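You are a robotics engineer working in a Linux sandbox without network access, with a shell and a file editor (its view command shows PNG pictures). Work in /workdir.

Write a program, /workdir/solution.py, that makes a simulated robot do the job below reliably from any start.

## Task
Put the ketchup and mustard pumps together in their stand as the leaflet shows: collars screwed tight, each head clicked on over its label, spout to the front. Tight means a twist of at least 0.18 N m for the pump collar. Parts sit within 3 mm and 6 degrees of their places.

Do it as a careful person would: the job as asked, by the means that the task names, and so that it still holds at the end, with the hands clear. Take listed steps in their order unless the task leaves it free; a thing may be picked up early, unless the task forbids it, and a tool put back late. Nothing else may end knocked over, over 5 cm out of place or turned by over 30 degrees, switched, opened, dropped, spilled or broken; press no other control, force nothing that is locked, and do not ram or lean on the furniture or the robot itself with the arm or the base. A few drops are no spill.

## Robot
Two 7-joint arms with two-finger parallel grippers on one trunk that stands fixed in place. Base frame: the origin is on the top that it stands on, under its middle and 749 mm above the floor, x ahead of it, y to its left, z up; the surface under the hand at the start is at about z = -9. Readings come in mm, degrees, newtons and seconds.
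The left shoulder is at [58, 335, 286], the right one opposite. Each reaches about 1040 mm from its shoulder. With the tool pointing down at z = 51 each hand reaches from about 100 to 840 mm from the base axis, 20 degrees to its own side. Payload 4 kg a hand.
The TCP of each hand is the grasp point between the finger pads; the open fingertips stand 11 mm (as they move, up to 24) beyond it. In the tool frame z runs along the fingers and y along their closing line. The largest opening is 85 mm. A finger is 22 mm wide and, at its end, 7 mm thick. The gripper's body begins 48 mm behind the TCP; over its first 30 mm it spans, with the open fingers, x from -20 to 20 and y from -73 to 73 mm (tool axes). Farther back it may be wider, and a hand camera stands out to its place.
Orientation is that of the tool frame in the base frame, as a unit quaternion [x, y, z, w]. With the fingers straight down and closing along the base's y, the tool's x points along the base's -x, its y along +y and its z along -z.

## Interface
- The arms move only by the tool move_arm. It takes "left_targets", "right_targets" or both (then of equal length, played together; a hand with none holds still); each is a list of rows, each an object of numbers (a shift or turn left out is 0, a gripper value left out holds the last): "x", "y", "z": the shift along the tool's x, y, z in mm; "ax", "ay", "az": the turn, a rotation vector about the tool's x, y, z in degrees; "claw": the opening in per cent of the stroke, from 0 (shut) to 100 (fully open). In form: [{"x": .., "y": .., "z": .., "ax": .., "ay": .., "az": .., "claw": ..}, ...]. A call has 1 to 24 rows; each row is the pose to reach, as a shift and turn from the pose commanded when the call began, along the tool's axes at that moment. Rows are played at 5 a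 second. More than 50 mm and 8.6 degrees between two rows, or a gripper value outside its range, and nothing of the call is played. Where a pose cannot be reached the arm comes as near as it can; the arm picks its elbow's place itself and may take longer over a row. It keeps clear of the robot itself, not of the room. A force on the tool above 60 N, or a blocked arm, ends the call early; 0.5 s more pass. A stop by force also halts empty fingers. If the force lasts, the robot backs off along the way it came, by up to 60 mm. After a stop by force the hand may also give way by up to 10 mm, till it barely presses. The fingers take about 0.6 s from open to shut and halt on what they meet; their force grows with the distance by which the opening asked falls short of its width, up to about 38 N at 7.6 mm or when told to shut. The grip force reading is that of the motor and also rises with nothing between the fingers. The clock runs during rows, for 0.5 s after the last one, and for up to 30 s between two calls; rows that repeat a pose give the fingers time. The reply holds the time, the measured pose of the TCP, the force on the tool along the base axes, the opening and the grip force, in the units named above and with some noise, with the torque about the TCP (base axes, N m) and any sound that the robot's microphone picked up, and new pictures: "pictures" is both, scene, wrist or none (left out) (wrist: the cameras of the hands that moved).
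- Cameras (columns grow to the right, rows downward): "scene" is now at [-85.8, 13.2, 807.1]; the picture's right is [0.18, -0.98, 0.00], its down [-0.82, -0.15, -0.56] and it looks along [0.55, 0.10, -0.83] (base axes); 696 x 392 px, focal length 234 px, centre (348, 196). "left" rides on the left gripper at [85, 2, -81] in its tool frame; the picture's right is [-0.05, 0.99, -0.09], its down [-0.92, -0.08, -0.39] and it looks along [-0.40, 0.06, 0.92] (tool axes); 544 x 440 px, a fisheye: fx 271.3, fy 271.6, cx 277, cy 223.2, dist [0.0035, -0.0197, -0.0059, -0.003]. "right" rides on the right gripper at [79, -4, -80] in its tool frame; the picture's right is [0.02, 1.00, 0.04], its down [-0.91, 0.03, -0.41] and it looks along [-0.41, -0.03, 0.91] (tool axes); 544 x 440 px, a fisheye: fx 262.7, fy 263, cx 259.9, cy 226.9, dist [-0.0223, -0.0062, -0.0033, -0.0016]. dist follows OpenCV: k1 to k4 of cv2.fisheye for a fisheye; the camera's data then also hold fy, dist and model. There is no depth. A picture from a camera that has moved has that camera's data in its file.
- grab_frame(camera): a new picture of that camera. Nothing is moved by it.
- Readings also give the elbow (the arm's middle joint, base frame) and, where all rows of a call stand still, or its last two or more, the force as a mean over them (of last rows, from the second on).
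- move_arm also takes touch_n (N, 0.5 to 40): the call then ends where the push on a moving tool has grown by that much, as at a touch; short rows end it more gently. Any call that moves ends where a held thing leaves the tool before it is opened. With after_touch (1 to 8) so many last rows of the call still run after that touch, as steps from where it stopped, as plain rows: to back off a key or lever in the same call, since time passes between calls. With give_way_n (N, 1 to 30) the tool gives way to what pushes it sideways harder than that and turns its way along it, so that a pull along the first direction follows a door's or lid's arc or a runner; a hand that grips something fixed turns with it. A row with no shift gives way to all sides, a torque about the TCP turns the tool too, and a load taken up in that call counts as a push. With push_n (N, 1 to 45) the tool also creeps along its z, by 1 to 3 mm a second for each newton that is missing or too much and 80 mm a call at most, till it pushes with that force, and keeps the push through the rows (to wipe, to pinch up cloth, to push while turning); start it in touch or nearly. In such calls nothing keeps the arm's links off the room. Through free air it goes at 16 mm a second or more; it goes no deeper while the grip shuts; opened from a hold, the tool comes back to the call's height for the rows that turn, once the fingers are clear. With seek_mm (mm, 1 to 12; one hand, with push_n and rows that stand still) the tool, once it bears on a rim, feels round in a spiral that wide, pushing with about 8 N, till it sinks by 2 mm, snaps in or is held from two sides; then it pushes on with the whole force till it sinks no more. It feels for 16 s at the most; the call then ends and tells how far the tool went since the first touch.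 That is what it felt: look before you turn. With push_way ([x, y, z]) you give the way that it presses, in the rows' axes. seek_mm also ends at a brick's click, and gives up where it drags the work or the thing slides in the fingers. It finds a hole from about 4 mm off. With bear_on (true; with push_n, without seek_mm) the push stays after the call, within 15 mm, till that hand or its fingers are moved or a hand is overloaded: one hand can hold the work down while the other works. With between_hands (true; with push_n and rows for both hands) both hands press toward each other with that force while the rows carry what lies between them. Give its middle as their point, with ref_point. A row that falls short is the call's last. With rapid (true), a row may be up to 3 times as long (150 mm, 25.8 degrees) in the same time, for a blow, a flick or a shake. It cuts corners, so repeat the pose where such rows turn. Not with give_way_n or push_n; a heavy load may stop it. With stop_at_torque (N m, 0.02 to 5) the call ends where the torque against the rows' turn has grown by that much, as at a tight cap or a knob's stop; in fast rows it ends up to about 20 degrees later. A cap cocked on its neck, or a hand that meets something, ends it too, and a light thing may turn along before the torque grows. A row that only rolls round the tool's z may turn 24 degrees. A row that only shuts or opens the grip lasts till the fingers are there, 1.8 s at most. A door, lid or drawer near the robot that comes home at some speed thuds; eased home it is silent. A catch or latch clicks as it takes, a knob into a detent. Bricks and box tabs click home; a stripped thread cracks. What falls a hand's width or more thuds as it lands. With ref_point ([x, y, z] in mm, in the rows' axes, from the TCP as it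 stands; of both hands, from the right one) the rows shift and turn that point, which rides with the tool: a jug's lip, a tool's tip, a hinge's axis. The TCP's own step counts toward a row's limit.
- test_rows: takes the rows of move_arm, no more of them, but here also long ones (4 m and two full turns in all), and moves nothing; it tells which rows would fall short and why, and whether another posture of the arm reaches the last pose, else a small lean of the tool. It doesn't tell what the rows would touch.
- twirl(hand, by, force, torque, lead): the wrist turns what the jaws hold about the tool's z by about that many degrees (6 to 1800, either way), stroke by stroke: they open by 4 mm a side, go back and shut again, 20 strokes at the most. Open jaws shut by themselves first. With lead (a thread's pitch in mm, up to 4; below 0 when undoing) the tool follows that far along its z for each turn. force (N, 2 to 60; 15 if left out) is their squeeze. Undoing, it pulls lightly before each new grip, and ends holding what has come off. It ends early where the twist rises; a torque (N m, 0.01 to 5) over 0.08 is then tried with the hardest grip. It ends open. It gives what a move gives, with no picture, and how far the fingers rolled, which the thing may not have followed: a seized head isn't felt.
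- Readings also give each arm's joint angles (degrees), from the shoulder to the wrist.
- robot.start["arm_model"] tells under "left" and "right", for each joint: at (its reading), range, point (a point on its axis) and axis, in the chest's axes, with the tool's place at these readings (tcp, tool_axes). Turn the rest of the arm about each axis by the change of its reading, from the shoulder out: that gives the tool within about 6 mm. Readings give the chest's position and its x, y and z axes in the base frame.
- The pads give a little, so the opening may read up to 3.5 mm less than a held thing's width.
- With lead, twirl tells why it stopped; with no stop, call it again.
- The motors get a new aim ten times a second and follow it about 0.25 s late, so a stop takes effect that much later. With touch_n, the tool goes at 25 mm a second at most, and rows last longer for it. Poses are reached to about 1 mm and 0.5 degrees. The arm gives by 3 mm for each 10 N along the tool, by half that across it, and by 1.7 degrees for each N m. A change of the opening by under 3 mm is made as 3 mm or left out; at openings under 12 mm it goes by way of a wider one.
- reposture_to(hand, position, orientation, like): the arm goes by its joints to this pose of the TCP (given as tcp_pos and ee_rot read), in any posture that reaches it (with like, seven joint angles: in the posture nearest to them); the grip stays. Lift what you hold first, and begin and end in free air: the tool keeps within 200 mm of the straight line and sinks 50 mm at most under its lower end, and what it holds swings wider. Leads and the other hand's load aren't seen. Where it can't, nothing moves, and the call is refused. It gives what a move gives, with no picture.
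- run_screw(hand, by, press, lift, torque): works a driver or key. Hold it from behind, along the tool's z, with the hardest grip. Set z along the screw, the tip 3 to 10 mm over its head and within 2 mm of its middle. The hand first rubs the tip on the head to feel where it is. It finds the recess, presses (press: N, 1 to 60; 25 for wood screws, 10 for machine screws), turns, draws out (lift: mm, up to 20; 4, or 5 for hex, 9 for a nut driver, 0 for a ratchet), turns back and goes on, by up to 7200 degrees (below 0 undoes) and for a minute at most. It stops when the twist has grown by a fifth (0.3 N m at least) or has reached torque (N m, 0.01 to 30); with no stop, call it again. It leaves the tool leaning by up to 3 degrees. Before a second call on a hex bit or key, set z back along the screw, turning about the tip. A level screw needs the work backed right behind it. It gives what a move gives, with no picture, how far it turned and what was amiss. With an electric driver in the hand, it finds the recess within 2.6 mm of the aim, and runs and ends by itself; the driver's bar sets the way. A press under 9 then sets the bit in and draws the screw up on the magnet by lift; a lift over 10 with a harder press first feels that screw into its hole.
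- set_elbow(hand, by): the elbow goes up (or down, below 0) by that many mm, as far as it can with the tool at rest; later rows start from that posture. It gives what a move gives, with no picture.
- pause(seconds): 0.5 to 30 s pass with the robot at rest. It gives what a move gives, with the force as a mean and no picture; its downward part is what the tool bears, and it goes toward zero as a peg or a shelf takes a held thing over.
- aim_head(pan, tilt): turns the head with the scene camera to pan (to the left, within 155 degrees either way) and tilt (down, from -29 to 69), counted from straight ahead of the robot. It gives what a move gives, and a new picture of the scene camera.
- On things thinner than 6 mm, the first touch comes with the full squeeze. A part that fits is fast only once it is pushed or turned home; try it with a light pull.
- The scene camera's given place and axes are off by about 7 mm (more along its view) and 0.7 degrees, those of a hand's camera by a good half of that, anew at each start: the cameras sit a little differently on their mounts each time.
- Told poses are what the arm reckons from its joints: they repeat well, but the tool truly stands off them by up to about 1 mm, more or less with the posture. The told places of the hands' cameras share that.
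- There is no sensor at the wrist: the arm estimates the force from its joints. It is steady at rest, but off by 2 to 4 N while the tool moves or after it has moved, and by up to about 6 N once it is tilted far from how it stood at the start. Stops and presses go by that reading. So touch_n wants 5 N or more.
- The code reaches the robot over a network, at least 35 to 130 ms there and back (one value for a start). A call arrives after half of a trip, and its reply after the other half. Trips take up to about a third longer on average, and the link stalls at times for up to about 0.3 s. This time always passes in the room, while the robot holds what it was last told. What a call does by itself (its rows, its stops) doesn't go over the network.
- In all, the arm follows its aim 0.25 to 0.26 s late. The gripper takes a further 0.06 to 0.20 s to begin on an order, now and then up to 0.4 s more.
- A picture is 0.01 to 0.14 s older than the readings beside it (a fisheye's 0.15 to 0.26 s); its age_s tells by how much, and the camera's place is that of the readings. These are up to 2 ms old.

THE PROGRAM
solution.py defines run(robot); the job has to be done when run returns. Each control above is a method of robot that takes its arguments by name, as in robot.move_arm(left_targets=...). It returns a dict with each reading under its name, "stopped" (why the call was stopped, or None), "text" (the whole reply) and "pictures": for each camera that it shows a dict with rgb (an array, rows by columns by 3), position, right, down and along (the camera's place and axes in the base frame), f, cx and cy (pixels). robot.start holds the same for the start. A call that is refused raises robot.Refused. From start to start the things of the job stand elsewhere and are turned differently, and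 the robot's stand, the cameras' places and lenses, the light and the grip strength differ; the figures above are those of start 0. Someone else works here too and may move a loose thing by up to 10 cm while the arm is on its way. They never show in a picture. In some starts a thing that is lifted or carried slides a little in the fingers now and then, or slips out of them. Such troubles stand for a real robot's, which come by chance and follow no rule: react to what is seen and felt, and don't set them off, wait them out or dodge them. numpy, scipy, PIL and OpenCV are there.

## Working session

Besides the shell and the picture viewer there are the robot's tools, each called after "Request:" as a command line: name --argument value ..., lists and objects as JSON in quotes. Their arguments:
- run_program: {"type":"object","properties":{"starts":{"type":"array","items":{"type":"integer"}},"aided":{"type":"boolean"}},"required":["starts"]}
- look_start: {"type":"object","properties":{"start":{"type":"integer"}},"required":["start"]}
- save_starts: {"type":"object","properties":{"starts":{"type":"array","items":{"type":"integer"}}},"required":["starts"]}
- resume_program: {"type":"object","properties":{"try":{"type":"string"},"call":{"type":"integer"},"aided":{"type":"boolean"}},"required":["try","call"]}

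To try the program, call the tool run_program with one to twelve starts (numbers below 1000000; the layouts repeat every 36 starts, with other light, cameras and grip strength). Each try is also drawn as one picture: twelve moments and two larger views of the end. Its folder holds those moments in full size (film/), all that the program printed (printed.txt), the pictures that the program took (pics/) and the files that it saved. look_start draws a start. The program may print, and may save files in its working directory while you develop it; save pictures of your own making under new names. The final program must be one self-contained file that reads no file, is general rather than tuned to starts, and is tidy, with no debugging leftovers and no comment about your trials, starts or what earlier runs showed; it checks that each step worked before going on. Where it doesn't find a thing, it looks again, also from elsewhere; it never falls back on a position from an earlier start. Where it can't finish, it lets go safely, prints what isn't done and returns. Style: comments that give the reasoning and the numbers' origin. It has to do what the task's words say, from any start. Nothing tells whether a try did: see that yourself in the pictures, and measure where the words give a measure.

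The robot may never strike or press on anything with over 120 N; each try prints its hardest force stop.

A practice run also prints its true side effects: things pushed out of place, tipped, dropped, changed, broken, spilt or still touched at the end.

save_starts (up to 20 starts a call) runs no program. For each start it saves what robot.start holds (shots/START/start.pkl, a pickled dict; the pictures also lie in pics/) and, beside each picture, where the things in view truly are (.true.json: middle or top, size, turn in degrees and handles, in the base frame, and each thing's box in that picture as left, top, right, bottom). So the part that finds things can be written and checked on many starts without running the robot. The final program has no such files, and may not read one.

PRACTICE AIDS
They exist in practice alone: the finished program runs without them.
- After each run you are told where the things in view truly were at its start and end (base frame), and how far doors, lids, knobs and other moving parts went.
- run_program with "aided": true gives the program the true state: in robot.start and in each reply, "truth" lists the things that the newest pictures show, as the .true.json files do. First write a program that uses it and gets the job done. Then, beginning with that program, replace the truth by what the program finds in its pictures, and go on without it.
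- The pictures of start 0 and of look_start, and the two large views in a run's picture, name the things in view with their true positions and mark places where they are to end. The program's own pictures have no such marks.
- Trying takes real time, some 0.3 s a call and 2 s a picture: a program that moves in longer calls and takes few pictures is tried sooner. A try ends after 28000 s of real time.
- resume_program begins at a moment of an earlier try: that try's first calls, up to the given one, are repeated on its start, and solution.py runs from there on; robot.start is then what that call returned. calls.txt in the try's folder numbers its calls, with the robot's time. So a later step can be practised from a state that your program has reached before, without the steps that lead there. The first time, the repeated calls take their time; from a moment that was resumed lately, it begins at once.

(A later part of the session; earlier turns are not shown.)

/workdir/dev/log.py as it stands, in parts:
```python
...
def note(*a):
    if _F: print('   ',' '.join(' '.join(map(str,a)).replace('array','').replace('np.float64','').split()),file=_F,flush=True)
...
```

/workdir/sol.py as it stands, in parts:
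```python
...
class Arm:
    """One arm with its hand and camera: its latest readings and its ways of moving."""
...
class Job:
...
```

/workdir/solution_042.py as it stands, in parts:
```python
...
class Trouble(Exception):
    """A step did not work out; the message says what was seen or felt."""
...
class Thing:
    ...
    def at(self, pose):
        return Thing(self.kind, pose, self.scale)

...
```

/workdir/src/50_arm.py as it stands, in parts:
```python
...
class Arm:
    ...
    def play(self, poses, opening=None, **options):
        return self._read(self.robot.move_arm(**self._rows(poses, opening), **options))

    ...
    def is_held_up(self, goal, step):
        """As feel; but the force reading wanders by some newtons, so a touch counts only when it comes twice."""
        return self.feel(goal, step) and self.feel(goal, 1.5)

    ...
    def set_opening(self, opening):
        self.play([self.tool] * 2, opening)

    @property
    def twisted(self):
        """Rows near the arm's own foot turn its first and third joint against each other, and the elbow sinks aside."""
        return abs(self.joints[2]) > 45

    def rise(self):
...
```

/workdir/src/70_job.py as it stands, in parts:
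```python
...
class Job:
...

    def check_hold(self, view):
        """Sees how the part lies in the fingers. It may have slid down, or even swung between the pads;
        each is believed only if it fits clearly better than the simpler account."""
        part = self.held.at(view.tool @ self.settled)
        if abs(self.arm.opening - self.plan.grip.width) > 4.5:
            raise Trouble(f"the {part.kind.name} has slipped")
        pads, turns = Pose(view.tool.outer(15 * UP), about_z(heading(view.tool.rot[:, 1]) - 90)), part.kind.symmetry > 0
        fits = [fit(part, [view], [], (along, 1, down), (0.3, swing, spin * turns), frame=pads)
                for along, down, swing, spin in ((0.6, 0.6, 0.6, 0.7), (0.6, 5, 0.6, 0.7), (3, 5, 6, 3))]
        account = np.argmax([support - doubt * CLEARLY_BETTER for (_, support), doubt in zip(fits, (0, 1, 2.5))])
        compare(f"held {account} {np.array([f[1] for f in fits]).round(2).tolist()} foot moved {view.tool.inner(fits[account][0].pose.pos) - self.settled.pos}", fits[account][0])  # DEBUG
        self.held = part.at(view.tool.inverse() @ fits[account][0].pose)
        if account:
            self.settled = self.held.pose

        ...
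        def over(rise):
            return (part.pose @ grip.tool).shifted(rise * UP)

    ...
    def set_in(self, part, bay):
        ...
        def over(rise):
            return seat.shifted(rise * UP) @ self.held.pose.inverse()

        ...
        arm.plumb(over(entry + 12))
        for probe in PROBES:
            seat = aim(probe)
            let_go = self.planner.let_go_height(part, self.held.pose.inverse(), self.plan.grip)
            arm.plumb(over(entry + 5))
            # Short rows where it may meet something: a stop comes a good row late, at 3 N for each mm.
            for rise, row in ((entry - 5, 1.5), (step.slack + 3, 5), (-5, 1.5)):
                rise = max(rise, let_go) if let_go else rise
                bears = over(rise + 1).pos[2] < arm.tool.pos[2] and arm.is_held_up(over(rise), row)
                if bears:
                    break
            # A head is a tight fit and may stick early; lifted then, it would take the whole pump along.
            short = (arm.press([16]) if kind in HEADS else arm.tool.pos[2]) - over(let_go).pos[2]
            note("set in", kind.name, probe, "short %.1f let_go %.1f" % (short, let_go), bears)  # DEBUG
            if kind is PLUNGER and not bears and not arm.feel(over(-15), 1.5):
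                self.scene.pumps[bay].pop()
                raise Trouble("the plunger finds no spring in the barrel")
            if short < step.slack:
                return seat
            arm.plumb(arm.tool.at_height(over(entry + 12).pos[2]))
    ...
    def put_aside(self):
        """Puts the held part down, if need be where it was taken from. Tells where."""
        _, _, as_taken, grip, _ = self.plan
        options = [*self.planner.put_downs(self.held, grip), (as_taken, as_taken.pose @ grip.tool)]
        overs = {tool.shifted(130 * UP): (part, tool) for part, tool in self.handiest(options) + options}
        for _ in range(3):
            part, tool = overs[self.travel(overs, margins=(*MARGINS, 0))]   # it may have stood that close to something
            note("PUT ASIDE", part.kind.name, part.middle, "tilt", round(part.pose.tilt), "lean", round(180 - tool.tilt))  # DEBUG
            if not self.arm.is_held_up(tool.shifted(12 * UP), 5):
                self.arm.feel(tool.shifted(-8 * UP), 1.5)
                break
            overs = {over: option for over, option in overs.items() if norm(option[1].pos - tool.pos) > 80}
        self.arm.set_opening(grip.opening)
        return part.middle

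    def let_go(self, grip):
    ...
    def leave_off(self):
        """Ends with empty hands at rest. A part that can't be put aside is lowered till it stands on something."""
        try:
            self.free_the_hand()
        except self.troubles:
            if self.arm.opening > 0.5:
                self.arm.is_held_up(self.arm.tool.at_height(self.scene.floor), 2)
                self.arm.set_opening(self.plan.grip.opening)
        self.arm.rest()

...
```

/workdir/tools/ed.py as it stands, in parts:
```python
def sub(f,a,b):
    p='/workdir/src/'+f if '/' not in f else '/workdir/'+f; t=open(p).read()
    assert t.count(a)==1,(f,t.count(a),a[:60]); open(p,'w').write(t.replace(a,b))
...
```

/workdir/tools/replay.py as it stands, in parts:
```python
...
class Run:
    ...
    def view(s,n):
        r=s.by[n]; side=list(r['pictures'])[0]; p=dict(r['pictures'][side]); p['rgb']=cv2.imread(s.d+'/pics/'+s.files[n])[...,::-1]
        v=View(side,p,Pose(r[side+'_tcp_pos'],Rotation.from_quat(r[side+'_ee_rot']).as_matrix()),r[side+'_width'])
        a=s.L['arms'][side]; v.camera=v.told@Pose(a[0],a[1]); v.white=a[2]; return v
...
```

View /tmp/m.png

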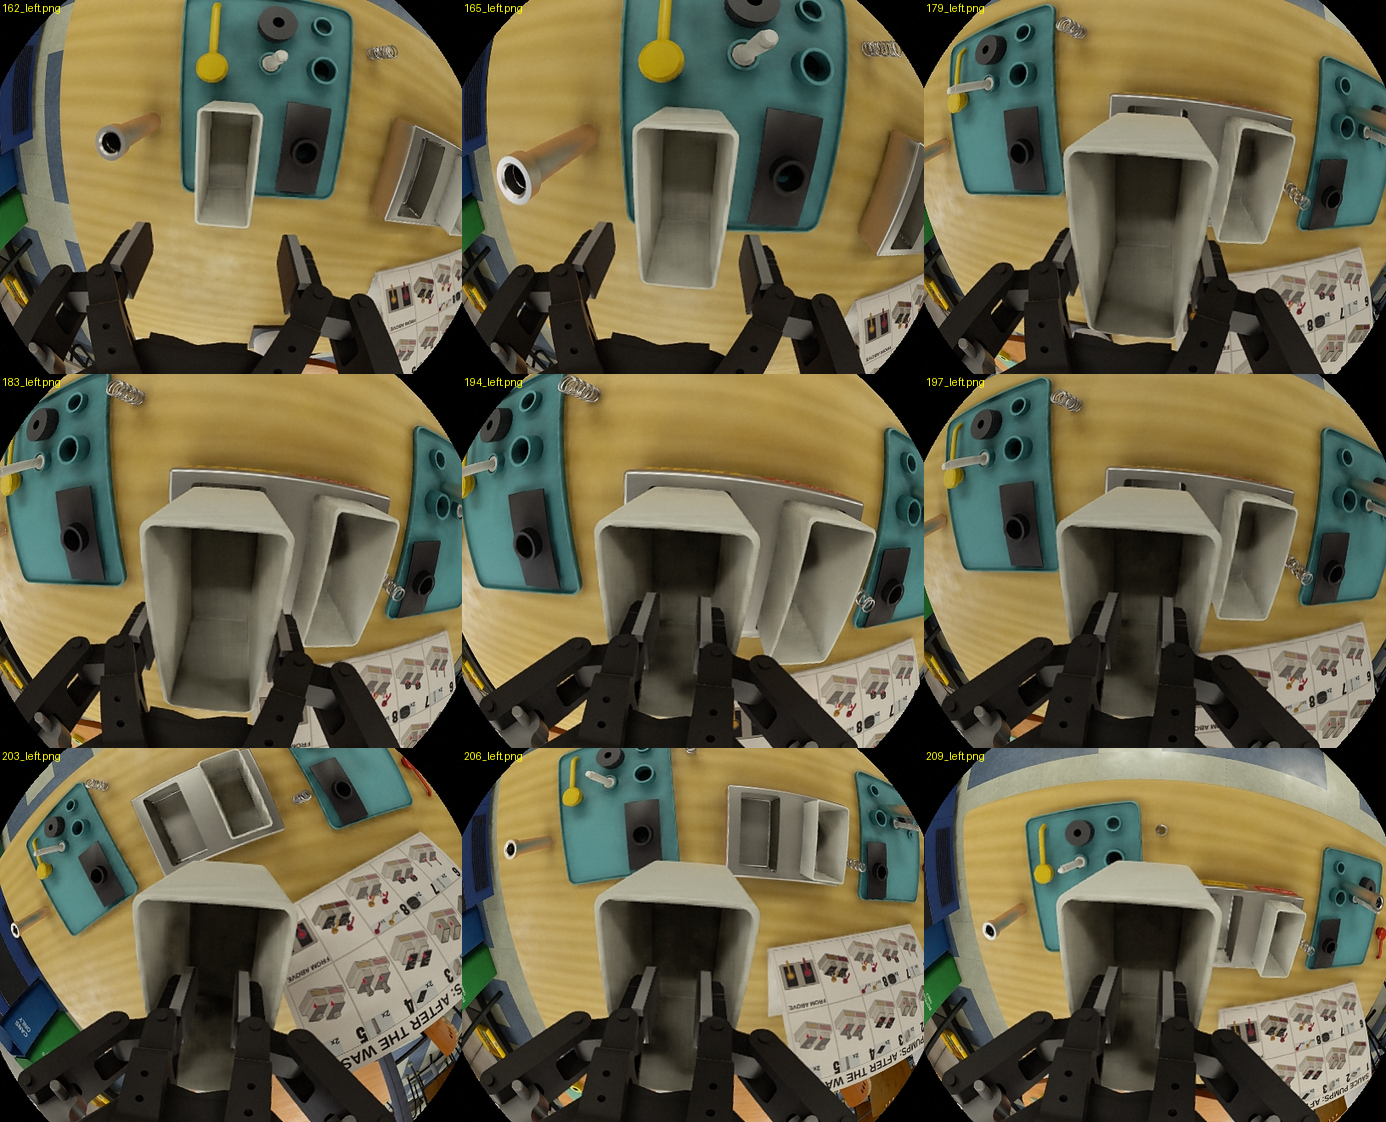

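```bash
cd /workdir && cat > solution.py <<'EOF'
def run(robot):
    s = robot.start
    for k in ("t", "stopped", "heard", "left_tcp_pos", "left_width", "left_grasp_force", "left_ft_force"):
        print(k, s.get(k))
EOF
cat src/40_scene.py 2>/dev/null | sed -n 1,5p; ls src; grep -n "def take_stock" -A62 src/*scene*.py
```

```text
# ---------------------------------------------------------------- what is known about the table

# Grades of support. A real thing has 0.7 to 1.2, a look-alike under 0.55, an empty place about 0.15.
CLEARLY_THERE, CREDIBLE, STILL_THERE, GONE = 0.85, 0.62, 0.5, 0.3
CLEARLY_BETTER = 0.12
00_head.py
05_hand.py
10_view.py
15_calib.py
20_shapes.py
25_things.py
30_fit.py
35_find.py
40_scene.py
50_arm.py
60_plan.py
70_job.py
229:    def take_stock(self, views, last_resort=False):
230-        """Forgets what these views no longer show in its place, and looks for all that is missing."""
231-        for bay, pump in self.pumps.items():    # measuring begins anew from the drawing, lest errors add up
232-            for part in pump:
233-                part.pose = Pose(self.seat(part.kind, bay).pos, part.pose.rot).at_height(part.pose.pos[2])
234-        clear = self.views_of(self.stand, views)
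235-        if clear and not self.track([self.stand, *self.built], clear, (3, 3, 0), 2, []):
236-            self.find_stand_again(views)
237-        for things, least in ((self.loose, CREDIBLE), (self.trays, STILL_THERE), (self.sockets, GONE)):
238-            # A table's edge can pass for a fallen part, so a doubtful one has to win the search again.
239-            things[:] = [thing for thing in things
240-                         if self.support(thing, views) > (CLEARLY_THERE if thing.fallen else least)]
241-        for bay, kind in self.next_kinds().items():     # what left the hand over its seat may well be in it
242-            if self.missing(kind) and kind is not SPRING:
243-                seated = Thing(kind, self.seat(kind, bay), self.stand.scale)
244-                self.pumps[bay] += [part for part in self.credible([seated], views, [])
245-                                    if norm(part.pose.pos - seated.pose.pos) < SEATED + 5 * (kind in HEADS)]
246-        self.find_parts(views, last_resort)
247-        self.find_trays(views)
```

Request:
resume_program --try "042_start3015" --call 163

```text
start 3015: the program ran to its end; ended at 226 s after 0 calls; force stops 0; side effects: none; picture: runs/043_start3015/film.png
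truly, at the start (base frame, mm): sauce jar middle [453.0, -215.0, 43.0], turned -79.0 degrees; pump lid middle [450.0, -88.0, 7.0], turned -84.0 degrees; pump barrel middle [586.0, -111.0, 54.0], turned 79.0 degrees; pump spring middle [458.0, -9.0, 20.0], turned 95.0 degrees; pump plunger middle [562.0, -147.0, 42.0], turned 132.0 degrees; sauce jar middle [502.0, 457.0, 43.0], turned -91.0 degrees; pump lid middle [508.0, 363.0, 7.0], turned -91.0 degrees; pump barrel middle [532.0, 561.0, 50.0], turned 166.0 degrees; pump spring middle [657.0, 274.0, 20.0], turned -145.0 degrees; pump plunger middle [612.0, 415.0, 42.0], turned -45.0 degrees; pump collar middle [592.0, -185.0, 7.0], turned 7.0 degrees; ketchup pump head middle [448.0, -311.0, 4.0], turned -65.0 degrees; pump collar middle [663.0, 410.0, 7.0], turned 12.0 degrees; mustard pump head middle [637.0, 481.0, 12.0], turned 91.0 degrees; sauce pump leaflet middle [215.0, -62.0, 119.0], turned 97.0 degrees; mustard pump tray middle [573.0, 414.0, 5.0], turned 91.0 degrees
truly, at the end (base frame, mm): sauce jar middle [494.0, 86.0, 46.0], turned -94.0 degrees; pump lid middle [450.0, -88.0, 8.0], turned -84.0 degrees; pump barrel middle [585.0, -112.0, 54.0], turned 79.0 degrees; pump spring middle [458.0, -9.0, 20.0], turned 95.0 degrees; pump plunger middle [562.0, -147.0, 42.0], turned 132.0 degrees; sauce jar middle [502.0, 181.0, 46.0], turned -94.0 degrees; pump lid middle [508.0, 363.0, 7.0], turned -91.0 degrees; pump barrel middle [532.0, 561.0, 50.0], turned 166.0 degrees; pump spring middle [657.0, 274.0, 20.0], turned -145.0 degrees; pump plunger middle [612.0, 415.0, 42.0], turned -45.0 degrees; pump collar middle [592.0, -185.0, 7.0], turned 7.0 degrees; ketchup pump head middle [448.0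, -311.0, 4.0], turned -65.0 degrees; pump collar middle [663.0, 410.0, 7.0], turned 12.0 degrees; mustard pump head middle [637.0, 481.0, 12.0], turned 91.0 degrees; sauce pump stand middle [497.0, 133.0, 20.0], turned 86.0 degrees; mustard pump tray middle [573.0, 414.0, 5.0], turned 91.0 degrees
t 226.3
stopped stopped in row 6 (left hand): the force on the tool changed by as much as was asked; the commanded pose now lies on the row's line, as far along as the tool got
heard None
left_tcp_pos [501.1, 182.0, 116.4]
left_width 22.7
left_grasp_force 2.9
left_ft_force [0.9, -0.9, 2.0]
```

```bash
cd /workdir && cp solution_042.py solution.py && python3 - <<'EOF'
import sys; sys.path.insert(0,'tools')
from ed import sub
f='src/70_job.py'
sub(f,'''    def check_hold(self, view):
''','''    def check_opening(self):
        if abs(self.arm.opening - self.plan.grip.width) > 4.5:      # the pads give by up to 3.5 mm
            raise Trouble(f"the {self.held.kind.name} has slipped")

    def check_hold(self, view):
''')
sub(f,'''        part = self.held.at(view.tool @ self.settled)
        if abs(self.arm.opening - self.plan.grip.width) > 4.5:
            raise Trouble(f"the {part.kind.name} has slipped")
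''','''        self.check_opening()
        part = self.held.at(view.tool @ self.settled)
''')
sub(f,'''arm.is_held_up(over(rise), row)
                if bears:
''','''arm.is_held_up(over(rise), row)
                self.check_opening()
                if bears:
''')
sub(f,'''        self.arm.set_opening(grip.opening)
        return part.middle
''','''        self.arm.release(grip.opening)
        return part.middle
''')
sub(f,'''                self.arm.set_opening(self.plan.grip.opening)
''','''                self.arm.release(self.plan.grip.opening)
''')
sub('src/50_arm.py','''        self.play([self.tool] * 2, opening)
''','''        self.play([self.tool] * 2, opening)

    def release(self, opening):
        """Fingers that lost their part on the way down stay shut: they may be inside it now, and would lift it."""
        if self.opening > 0.5:
            self.set_opening(opening)
''')
EOF
cat tools/build.sh; cat dev/log.py | head -80; ls dev
```

```text
#!/bin/bash
# build.sh [dev file ...]   (no args or 'final': final build without DEBUG lines)
cd /workdir; python3 - "$@" <<'P'
import glob,sys
t='\n\n'.join(open(f).read().strip('\n')+'\n' for f in sorted(glob.glob('src/*.py')))
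open('sol.py','w').write(t+'\ndef note(*a): pass\ndef compare(*a): pass\n')
if sys.argv[1:]==['final']: open('solution.py','w').write(''.join(l for l in t.splitlines(True) if not l.rstrip().endswith('# DEBUG')))
elif sys.argv[1:]: open('solution.py','w').write(t+''.join('\n\n'+open(f).read() for f in sys.argv[1:]))
P
python3 -c "import sol,solution"
import pickle,time,traceback
np.set_printoptions(suppress=True,precision=1,linewidth=250)
_F=None; _S=dict(truth=[],n=0,calls=[],job=None,pic=0)
def note(*a):
    if _F: print('   ',' '.join(' '.join(map(str,a)).replace('array','').replace('np.float64','').split()),file=_F,flush=True)
def compare(label,th):
    c=th.outer([37.5*(th.kind in HEADS),0,th.kind.height/2]); key=th.kind.name.split()
    T=[t for t in _S['truth'] or [] if t['name'].endswith(key[-1]) and key[0] in t['name'] and 'centre' in t]; s=''
    if T:
        t=min(T,key=lambda t:norm(c-t['centre'])); s='err %s yaw %.1f tilt %.1f/%s'%(c-t['centre'],wrap(th.pose.yaw-t['yaw']+90,180)*(th.kind.symmetry>0),th.pose.tilt,t['tilt'])
    note(th.kind.name,label,s); _S.setdefault('fits',[]).append((_S['pic'],th.kind.name,label,th.pose.pos,th.pose.rot,th.scale))
class _Spy:
    def __init__(s,r): s._r=r; s.start=r.start; s.Refused=r.Refused
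    def __getattr__(s,name):
        def f(**k):
            r=getattr(s._r,name)(**k); _S['n']+=1
            if name=='test_rows':
                if 'short' in r['text']: note(r['text'])
                return r
            side=k.get('hand') or ('left' if 'left_targets' in k else 'right')
            if r.get('pictures'): _S['truth']=r.get('truth'); _S['pic']=_S['n']
            _S['calls'].append((_S['n'],name,k,{a:({c:{x:y for x,y in p.items() if x!='rgb'} for c,p in b.items()} if a=='pictures' else b) for a,b in r.items()}))
            ex={a:b for a,b in r.items() if b is not None and "joints allow" not in a and not a.startswith(('left_','right_','chest','head pan','text','truth','pictures')) and a!='t'}
            print(_S['n'],r['t'],side[0],name[:4],len(k.get(side+'_targets',[])),{a:b for a,b in k.items() if 'targets' not in a and a not in('hand','position','like','orientation','push_way')} or '',r[side+'_tcp_pos'],'w',r[side+'_width'],'F',r[side+'_ft_force'],str({a:str(b).replace("stopped in ","").replace("the force on the tool","F")[:70] for a,b in ex.items()}) if ex else '',file=_F,flush=True)
            return r
        return f
_run=run; _init=Job.__init__
def _keep(self,robot): _init(self,robot); _S['job']=self
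Job.__init__=_keep
def run(robot):
    global _F
    _F=open('log.txt','w')
    try: _run(_Spy(robot))
    except Exception as e: traceback.print_exc(file=_F); print('EXC',repr(e)[:200])
    finally:
        j=_S.pop('job'); _S['arms']={a.side:(a.camera_error.pos,a.camera_error.rot,a.white) for a in j.arms}; _F.flush()
        pickle.dump(_S,open('log.pkl','wb'))
centre.py
drop.py
exp1.py
exp2.py
flip.py
log.py
survey0.py
survey1.py
```

```bash
cd /workdir && cat dev/drop.py; tools/build.sh final && awk 'length>120' solution.py | wc -l; grep -nE "DEBUG|note\(|compare\(" solution.py; diff solution_042.py solution.py
```

```text
# harness: lets parts fall after the first lift, as a slip would
_take=Job.take; _D={}
def _dropping(self,part,grip):
    _take(self,part,grip); arm=self.arm
    if 'rng' not in _D:
        _D['rng']=rng=np.random.default_rng(int(self.robot.start['pictures']['scene']['rgb'].sum()))
        _D['todo']={k for k,p in dict(jar=.25,lid=.25,barrel=.6,spring=.6,plunger=.6,collar=.25,head=.5).items() if rng.random()<p}; note('DROPLIST',_D['todo'])
    k=part.kind.name.split()[-1]; rng=_D['rng']
    if k in _D['todo']:
        _D['todo'].remove(k); rod=k in('barrel','spring','plunger'); d=about_z(rng.uniform(0,360))
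        goal=arm.eased(Pose(arm.tool.pos+d@[rng.uniform(3,25),0,rng.uniform(0,15)],turn(about_z(rng.uniform(0,360))@[rng.uniform(3,12),0,0])@arm.tool.rot))
        arm.follow([goal]); note('DROP',k)
        arm.set_opening(grip.opening); arm.plumb(arm.tool.shifted(30*UP))
        raise Trouble('harness drop')
Job.take=_dropping
0
1210a1211,1215
>     def release(self, opening):
>         """Fingers that lost their part on the way down stay shut: they may be inside it now, and would lift it."""
>         if self.opening > 0.5:
>             self.set_opening(opening)
> 
1622a1628,1631
>     def check_opening(self):
>         if abs(self.arm.opening - self.plan.grip.width) > 4.5:      # the pads give by up to 3.5 mm
>             raise Trouble(f"the {self.held.kind.name} has slipped")
> 
1625a1635
>         self.check_opening()
1627,1628d1636
<         if abs(self.arm.opening - self.plan.grip.width) > 4.5:
<             raise Trouble(f"the {part.kind.name} has slipped")
1714a1723
>                 self.check_opening()
1749c1758
<         self.arm.set_opening(grip.opening)
---
>         self.arm.release(grip.opening)
1952c1961
<                 self.arm.set_opening(self.plan.grip.opening)
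---
>                 self.arm.release(self.plan.grip.opening)
```

Request:
run_program --starts '[3015]'

```text
start 3015: the program ran to its end; ended at 1084 s after 724 calls; force stops 0; side effects: none; picture: runs/044_start3015/film.png
truly, at the start (base frame, mm): sauce jar middle [453.0, -215.0, 43.0], turned -79.0 degrees; pump lid middle [450.0, -88.0, 7.0], turned -84.0 degrees; pump barrel middle [586.0, -111.0, 54.0], turned 79.0 degrees; pump spring middle [458.0, -9.0, 20.0], turned 95.0 degrees; pump plunger middle [562.0, -147.0, 42.0], turned 132.0 degrees; sauce jar middle [502.0, 457.0, 43.0], turned -91.0 degrees; pump lid middle [508.0, 363.0, 7.0], turned -91.0 degrees; pump barrel middle [532.0, 561.0, 50.0], turned 166.0 degrees; pump spring middle [657.0, 274.0, 20.0], turned -145.0 degrees; pump plunger middle [612.0, 415.0, 42.0], turned -45.0 degrees; pump collar middle [592.0, -185.0, 7.0], turned 7.0 degrees; ketchup pump head middle [448.0, -311.0, 4.0], turned -65.0 degrees; pump collar middle [663.0, 410.0, 7.0], turned 12.0 degrees; mustard pump head middle [637.0, 481.0, 12.0], turned 91.0 degrees; sauce pump leaflet middle [215.0, -62.0, 119.0], turned 97.0 degrees; mustard pump tray middle [573.0, 414.0, 5.0], turned 91.0 degrees
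truly, at the end (base frame, mm): sauce jar middle [494.0, 86.0, 46.0], turned -94.0 degrees; pump lid middle [494.0, 86.0, 100.0], turned -94.0 degrees; pump plunger middle [494.0, 87.0, 117.0], turned 155.0 degrees; sauce jar middle [500.0, 182.0, 46.0], turned -94.0 degrees; pump lid middle [500.0, 182.0, 100.0], turned -93.0 degrees; pump plunger middle [500.0, 182.0, 117.0], turned -77.0 degrees; pump collar middle [500.0, 182.0, 115.0], turned -124.0 degrees; ketchup pump head middle [532.0, 84.0, 168.0], turned 86.0 degrees; pump collar middle [494.0, 86.0, 115.0], turned 179.0 degrees; mustard pump head middle [538.0, 180.0, 167.0], turned 86.0 degrees; mustard pump tray middle [573.0, 414.0, 5.0], turned 91.0 degrees
Both pumps are put together.
```

```bash
cd /workdir && cp solution.py solution_044.py && cat > dev/lose.py <<'EOF'
# harness: lets parts go in the middle of the lowering, and shuts the fingers again, as a slip would
_set_in=Job.set_in; _held_up=Arm.is_held_up; _L={}
def _setting(self,part,bay):
    if 'rng' not in _L:
        _L['rng']=rng=np.random.default_rng(int(self.arm.robot.start['pictures']['scene']['rgb'].sum()))
        _L['todo']={k for k,p in dict(jar=1,lid=.5,barrel=.5,spring=.5,plunger=.5,collar=.5,head=.4).items() if rng.random()<p}; note('DROPLIST',_L['todo']); print('lose',sorted(_L['todo']))
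    k=part.kind.name.split()[-1]
    if k in _L['todo']:
        _L['todo'].remove(k); _L['armed']=self.plan.grip.opening
    try: return _set_in(self,part,bay)
    finally: _L.pop('armed',None)
def _losing(self,goal,step):
    r=_held_up(self,goal,step)
    if 'armed' in _L and not r:
        note('LOSE'); self.set_opening(_L.pop('armed')); self.set_opening(0)
    return r
Job.set_in=_setting; Arm.is_held_up=_losing
EOF
tools/build.sh dev/log.py dev/lose.py
```

```text
(no output)
```

Request:
run_program --starts '[3015,3301,3408,3519,3622,3733]' --aided true

```text
start 3015: the program ran to its end; ended at 1162 s after 797 calls; force stops 0; side effects: none; picture: runs/045_start3015/film.png
truly, at the start (base frame, mm): sauce jar middle [453.0, -215.0, 43.0], turned -79.0 degrees; pump lid middle [450.0, -88.0, 7.0], turned -84.0 degrees; pump barrel middle [586.0, -111.0, 54.0], turned 79.0 degrees; pump spring middle [458.0, -9.0, 20.0], turned 95.0 degrees; pump plunger middle [562.0, -147.0, 42.0], turned 132.0 degrees; sauce jar middle [502.0, 457.0, 43.0], turned -91.0 degrees; pump lid middle [508.0, 363.0, 7.0], turned -91.0 degrees; pump barrel middle [532.0, 561.0, 50.0], turned 166.0 degrees; pump spring middle [657.0, 274.0, 20.0], turned -145.0 degrees; pump plunger middle [612.0, 415.0, 42.0], turned -45.0 degrees; pump collar middle [592.0, -185.0, 7.0], turned 7.0 degrees; ketchup pump head middle [448.0, -311.0, 4.0], turned -65.0 degrees; pump collar middle [663.0, 410.0, 7.0], turned 12.0 degrees; mustard pump head middle [637.0, 481.0, 12.0], turned 91.0 degrees; sauce pump leaflet middle [215.0, -62.0, 119.0], turned 97.0 degrees; mustard pump tray middle [573.0, 414.0, 5.0], turned 91.0 degrees
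truly, at the end (base frame, mm): sauce jar middle [494.0, 85.0, 46.0], turned -94.0 degrees; pump lid middle [493.0, 85.0, 100.0], turned -94.0 degrees; pump plunger middle [494.0, 85.0, 117.0], turned 151.0 degrees; sauce jar middle [501.0, 182.0, 46.0], turned -94.0 degrees; pump lid middle [501.0, 182.0, 100.0], turned -93.0 degrees; pump plunger middle [501.0, 182.0, 117.0], turned -79.0 degrees; pump collar middle [501.0, 182.0, 115.0], turned -125.0 degrees; ketchup pump head middle [532.0, 82.0, 167.0], turned 86.0 degrees; pump collar middle [493.0, 85.0, 115.0], turned 179.0 degrees; mustard pump head middle [539.0, 179.0, 167.0], turned 86.0 degrees; mustard pump tray middle [573.0, 415.0, 5.0], turned 91.0 degrees
lose ['jar', 'plunger']
Setback: the jar has slipped.
Setback: the left arm did not get through: stopped in row 6 (left hand): the held thing left the tool; the commanded pose is now the measured one.
Setback: the lid is not where it should be.
Setback: the plunger has slipped.
Both pumps are put together.

start 3301: the program ran to its end; ended at 1104 s after 760 calls; force stops 0; side effects: none; picture: runs/045_start3301/film.png
truly, at the start (base frame, mm): sauce jar middle [471.0, -167.0, 53.0], turned -67.0 degrees; pump lid middle [416.0, -45.0, 17.0], turned 113.0 degrees; pump barrel middle [454.0, 45.0, 60.0], turned 30.0 degrees; pump spring middle [374.0, -188.0, 30.0], turned 25.0 degrees; pump plunger middle [517.0, -71.0, 52.0], turned 36.0 degrees; sauce jar middle [457.0, 579.0, 53.0], turned 75.0 degrees; pump lid middle [454.0, 495.0, 17.0], turned 77.0 degrees; pump barrel middle [641.0, 357.0, 60.0], turned -163.0 degrees; pump spring middle [366.0, 575.0, 30.0], turned 88.0 degrees; pump plunger middle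 [554.0, 506.0, 52.0], turned -178.0 degrees; pump collar middle [606.0, -61.0, 17.0], turned 111.0 degrees; ketchup pump head middle [596.0, -123.0, 22.0], turned 113.0 degrees; pump collar middle [569.0, 355.0, 13.0], turned -65.0 degrees; mustard pump head middle [589.0, 570.0, 22.0], turned 82.0 degrees; sauce pump leaflet middle [197.0, -28.0, 128.0], turned 80.0 degrees; mustard pump tray middle [514.0, 512.0, 14.0], turned 83.0 degrees
truly, at the end (base frame, mm): sauce jar middle [464.0, 138.0, 56.0], turned -92.0 degrees; pump lid middle [463.0, 138.0, 112.0], turned 88.0 degrees; pump plunger middle [464.0, 139.0, 129.0], turned 63.0 degrees; sauce jar middle [466.0, 237.0, 56.0], turned 88.0 degrees; pump lid middle [465.0, 236.0, 112.0], turned 88.0 degrees; pump plunger middle [466.0, 236.0, 129.0], turned 149.0 degrees; pump collar middle [463.0, 138.0, 128.0], turned -102.0 degrees; ketchup pump head middle [503.0, 138.0, 180.0], turned 88.0 degrees; pump collar middle [465.0, 236.0, 128.0], turned 22.0 degrees; mustard pump head middle [504.0, 235.0, 181.0], turned 88.0 degrees; mustard pump tray middle [514.0, 511.0, 14.0], turned 82.0 degrees
lose ['barrel', 'jar', 'lid', 'plunger']
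Setback: the jar has slipped.
Setback: the barrel has slipped.
Setback: the plunger has slipped.
Both pumps are put together.

start 3408: the program ran to its end; ended at 1047 s after 730 calls; force stops 0; side effects: none; picture: runs/045_start3408/film.png
truly, at the start (base frame, mm): sauce jar middle [597.0, -381.0, 46.0], turned -68.0 degrees; pump lid middle [584.0, -276.0, 10.0], turned -83.0 degrees; pump barrel middle [752.0, -279.0, 57.0], turned -82.0 degrees; pump spring middle [445.0, -225.0, 22.0], turned -64.0 degrees; pump plunger middle [684.0, -296.0, 45.0], turned -178.0 degrees; sauce jar middle [180.0, 159.0, 46.0], turned -47.0 degrees; pump lid middle [227.0, 89.0, 10.0], turned -40.0 degrees; pump barrel middle [406.0, 209.0, 53.0], turned 137.0 degrees; pump spring middle [166.0, 276.0, 22.0], turned -119.0 degrees; pump plunger middle [278.0, 205.0, 45.0], turned 74.0 degrees; pump collar middle [556.0, -134.0, 6.0], turned -79.0 degrees; ketchup pump head middle [731.0, -350.0, 15.0], turned 110.0 degrees; pump collar middle [351.0, 200.0, 10.0], turned -151.0 degrees; mustard pump head middle [272.0, 247.0, 15.0], turned 125.0 degrees; sauce pump leaflet middle [416.0, -477.0, 118.0], turned 131.0 degrees; sauce pump stand middle [403.0, -71.0, 22.0], turned 130.0 degrees
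truly, at the end (base frame, mm): sauce jar middle [371.0, -33.0, 49.0], turned -50.0 degrees; pump lid middle [370.0, -33.0, 105.0], turned -50.0 degrees; pump barrel middle [370.0, -34.0, 69.0], turned -30.0 degrees; pump plunger middle [370.0, -33.0, 121.0], turned -138.0 degrees; sauce jar middle [434.0, -109.0, 49.0], turned -50.0 degrees; pump lid middle [433.0, -109.0, 105.0], turned -50.0 degrees; pump plunger middle [433.0, -109.0, 121.0], turned 54.0 degrees; pump collar middle [370.0, -33.0, 120.0], turned -100.0 degrees; ketchup pump head middle [462.0, -84.0, 173.0], turned 130.0 degrees; pump collar middle [433.0, -109.0, 120.0], turned -137.0 degrees; mustard pump head middle [400.0, -8.0, 173.0], turned 130.0 degrees; sauce pump leaflet middle [416.0, -477.0, 118.0], turned 131.0 degrees
lose ['barrel', 'collar', 'jar']
Setback: the jar has slipped.
Setback: the barrel has slipped.
Setback: the collar has slipped.
Both pumps are put together.

start 3519: the program ran to its end; ended at 1861 s after 1269 calls; force stops 0; side effects: none; picture: runs/045_start3519/film.png
truly, at the start (base frame, mm): sauce jar middle [453.0, -215.0, 43.0], turned -79.0 degrees; pump lid middle [450.0, -88.0, 7.0], turned -84.0 degrees; pump barrel middle [586.0, -111.0, 54.0], turned 79.0 degrees; pump spring middle [458.0, -9.0, 20.0], turned 95.0 degrees; pump plunger middle [562.0, -147.0, 42.0], turned 132.0 degrees; sauce jar middle [502.0, 457.0, 43.0], turned -91.0 degrees; pump lid middle [508.0, 363.0, 7.0], turned -91.0 degrees; pump barrel middle [532.0, 561.0, 50.0], turned 166.0 degrees; pump spring middle [657.0, 274.0, 20.0], turned -145.0 degrees; pump plunger middle [612.0, 415.0, 42.0], turned -45.0 degrees; pump collar middle [592.0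, -185.0, 7.0], turned 7.0 degrees; ketchup pump head middle [448.0, -311.0, 4.0], turned -65.0 degrees; pump collar middle [663.0, 410.0, 7.0], turned 12.0 degrees; mustard pump head middle [637.0, 481.0, 12.0], turned 91.0 degrees; sauce pump leaflet middle [215.0, -62.0, 119.0], turned 97.0 degrees; mustard pump tray middle [573.0, 414.0, 5.0], turned 91.0 degrees
truly, at the end (base frame, mm): sauce jar middle [493.0, 86.0, 46.0], turned -94.0 degrees; pump lid middle [493.0, 86.0, 100.0], turned -94.0 degrees; pump plunger middle [493.0, 86.0, 117.0], turned 161.0 degrees; sauce jar middle [501.0, 182.0, 46.0], turned -94.0 degrees; pump lid middle [501.0, 182.0, 100.0], turned -93.0 degrees; pump plunger middle [501.0, 182.0, 117.0], turned -78.0 degrees; pump collar middle [501.0, 182.0, 115.0], turned -125.0 degrees; ketchup pump head middle [531.0, 83.0, 167.0], turned 86.0 degrees; pump collar middle [493.0, 86.0, 115.0], turned -177.0 degrees; mustard pump head middle [539.0, 179.0, 168.0], turned 86.0 degrees; mustard pump tray middle [588.0, 420.0, 5.0], turned 90.0 degrees
lose ['collar', 'head', 'jar']
Setback: the jar has slipped.
Setback: the collar has slipped.
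Setback: the ketchup head has slipped.
Setback: the ketchup head lay so that it has to be put down and gripped anew.
Setback: the ketchup head lay so that it has to be put down and gripped anew.
Setback: the ketchup head lay so that it has to be put down and gripped anew.
Setback: the ketchup head lay so that it has to be put down and gripped anew.
Setback: the ketchup head lay so that it has to be put down and gripped anew.
Setback: the ketchup head lay so that it has to be put down and gripped anew.
Both pumps are put together.

start 3622: the program ran to its end; ended at 1102 s after 737 calls; force stops 0; side effects: none; picture: runs/045_start3622/film.png
truly, at the start (base frame, mm): sauce jar middle [663.0, -355.0, 48.0], turned -43.0 degrees; pump lid middle [570.0, -303.0, 12.0], turned 148.0 degrees; pump barrel middle [628.0, -75.0, 55.0], turned -109.0 degrees; pump spring middle [522.0, -175.0, 24.0], turned -166.0 degrees; pump plunger middle [219.0, 152.0, 47.0], turned 40.0 degrees; sauce jar middle [41.0, 181.0, 44.0], turned -49.0 degrees; pump lid middle [254.0, 100.0, 12.0], turned 147.0 degrees; pump barrel middle [234.0, 353.0, 55.0], turned 9.0 degrees; pump spring middle [675.0, -245.0, 28.0], turned -83.0 degrees; pump plunger middle [304.0, 186.0, 47.0], turned -177.0 degrees; pump collar middle [707.0, -215.0, 12.0], turned 163.0 degrees; ketchup pump head middle [746.0, -254.0, 17.0], turned 152.0 degrees; pump collar middle [346.0, 214.0, 12.0], turned -176.0 degrees; mustard pump head middle [278.0, 253.0, 17.0], turned 133.0 degrees; sauce pump stand middle [403.0, -76.0, 24.0], turned 131.0 degrees; mustard pump tray middle [276.0, 159.0, 9.0], turned 133.0 degrees
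truly, at the end (base frame, mm): sauce jar middle [434.0, -114.0, 51.0], turned -49.0 degrees; pump lid middle [433.0, -113.0, 106.0], turned 131.0 degrees; pump barrel middle [370.0, -41.0, 71.0], turned -95.0 degrees; pump plunger middle [371.0, -40.0, 123.0], turned 54.0 degrees; sauce jar middle [371.0, -40.0, 51.0], turned -49.0 degrees; pump lid middle [370.0, -41.0, 106.0], turned 131.0 degrees; pump barrel middle [434.0, -114.0, 71.0], turned -38.0 degrees; pump plunger middle [434.0, -113.0, 123.0], turned 168.0 degrees; pump collar middle [433.0, -113.0, 122.0], turned 118.0 degrees; ketchup pump head middle [463.0, -88.0, 174.0], turned 130.0 degrees; pump collar middle [370.0, -41.0, 122.0], turned 85.0 degrees; mustard pump head middle [400.0, -14.0, 173.0], turned 131.0 degrees; sauce pump leaflet middle [424.0, -525.0, 123.0], turned 138.0 degrees
lose ['head', 'jar', 'lid']
Setback: the jar has slipped.
Both pumps are put together.

start 3733: the program ran to its end; ended at 1097 s after 736 calls; force stops 0; side effects: none; picture: runs/045_start3733/film.png
truly, at the start (base frame, mm): sauce jar middle [471.0, -167.0, 53.0], turned -67.0 degrees; pump lid middle [416.0, -45.0, 17.0], turned 113.0 degrees; pump barrel middle [454.0, 45.0, 60.0], turned 30.0 degrees; pump spring middle [374.0, -188.0, 30.0], turned 25.0 degrees; pump plunger middle [517.0, -71.0, 52.0], turned 36.0 degrees; sauce jar middle [457.0, 579.0, 53.0], turned 75.0 degrees; pump lid middle [454.0, 495.0, 17.0], turned 77.0 degrees; pump barrel middle [641.0, 357.0, 60.0], turned -163.0 degrees; pump spring middle [366.0, 575.0, 30.0], turned 88.0 degrees; pump plunger middle [554.0, 506.0, 52.0], turned -178.0 degrees; pump collar middle [606.0, -61.0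, 17.0], turned 111.0 degrees; ketchup pump head middle [596.0, -123.0, 22.0], turned 113.0 degrees; pump collar middle [569.0, 355.0, 13.0], turned -65.0 degrees; mustard pump head middle [589.0, 570.0, 22.0], turned 82.0 degrees; mustard pump tray middle [514.0, 512.0, 14.0], turned 83.0 degrees; sauce pump leaflet middle [197.0, -28.0, 128.0], turned 80.0 degrees
truly, at the end (base frame, mm): sauce jar middle [463.0, 138.0, 56.0], turned -92.0 degrees; pump lid middle [462.0, 138.0, 112.0], turned 88.0 degrees; pump plunger middle [463.0, 138.0, 129.0], turned 65.0 degrees; sauce jar middle [466.0, 237.0, 56.0], turned 89.0 degrees; pump lid middle [465.0, 238.0, 112.0], turned 89.0 degrees; pump plunger middle [466.0, 238.0, 129.0], turned 150.0 degrees; pump collar middle [462.0, 138.0, 128.0], turned -102.0 degrees; ketchup pump head middle [502.0, 136.0, 181.0], turned 88.0 degrees; pump collar middle [465.0, 238.0, 128.0], turned 22.0 degrees; mustard pump head middle [505.0, 237.0, 181.0], turned 88.0 degrees; mustard pump tray middle [514.0, 512.0, 14.0], turned 83.0 degrees
lose ['barrel', 'jar']
Setback: the jar has slipped.
Setback: the barrel has slipped.
Both pumps are put together.
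```

```bash
cd /workdir && tools/build.sh final && cmp solution.py solution_044.py && echo "final == 044"; awk 'length>120' solution.py | wc -l; grep -nE "DEBUG|note\(|compare\(|truth|open\(|pickle|harness" solution.py; wc -l solution.py
python3 -c "
L=[1,4,7,11,14,17,20,23,26,29,32,35]
print([36*(112+3*i)+l for i,l in enumerate(L)])
L=[2,6,9,12,15,18,21,25,28,30,31,34]
print([36*(160+3*i)+l for i,l in enumerate(L)])"
```

```text
final == 044
0
1984 solution.py
[4033, 4144, 4255, 4367, 4478, 4589, 4700, 4811, 4922, 5033, 5144, 5255]
[5762, 5874, 5985, 6096, 6207, 6318, 6429, 6541, 6652, 6762, 6871, 6982]
```

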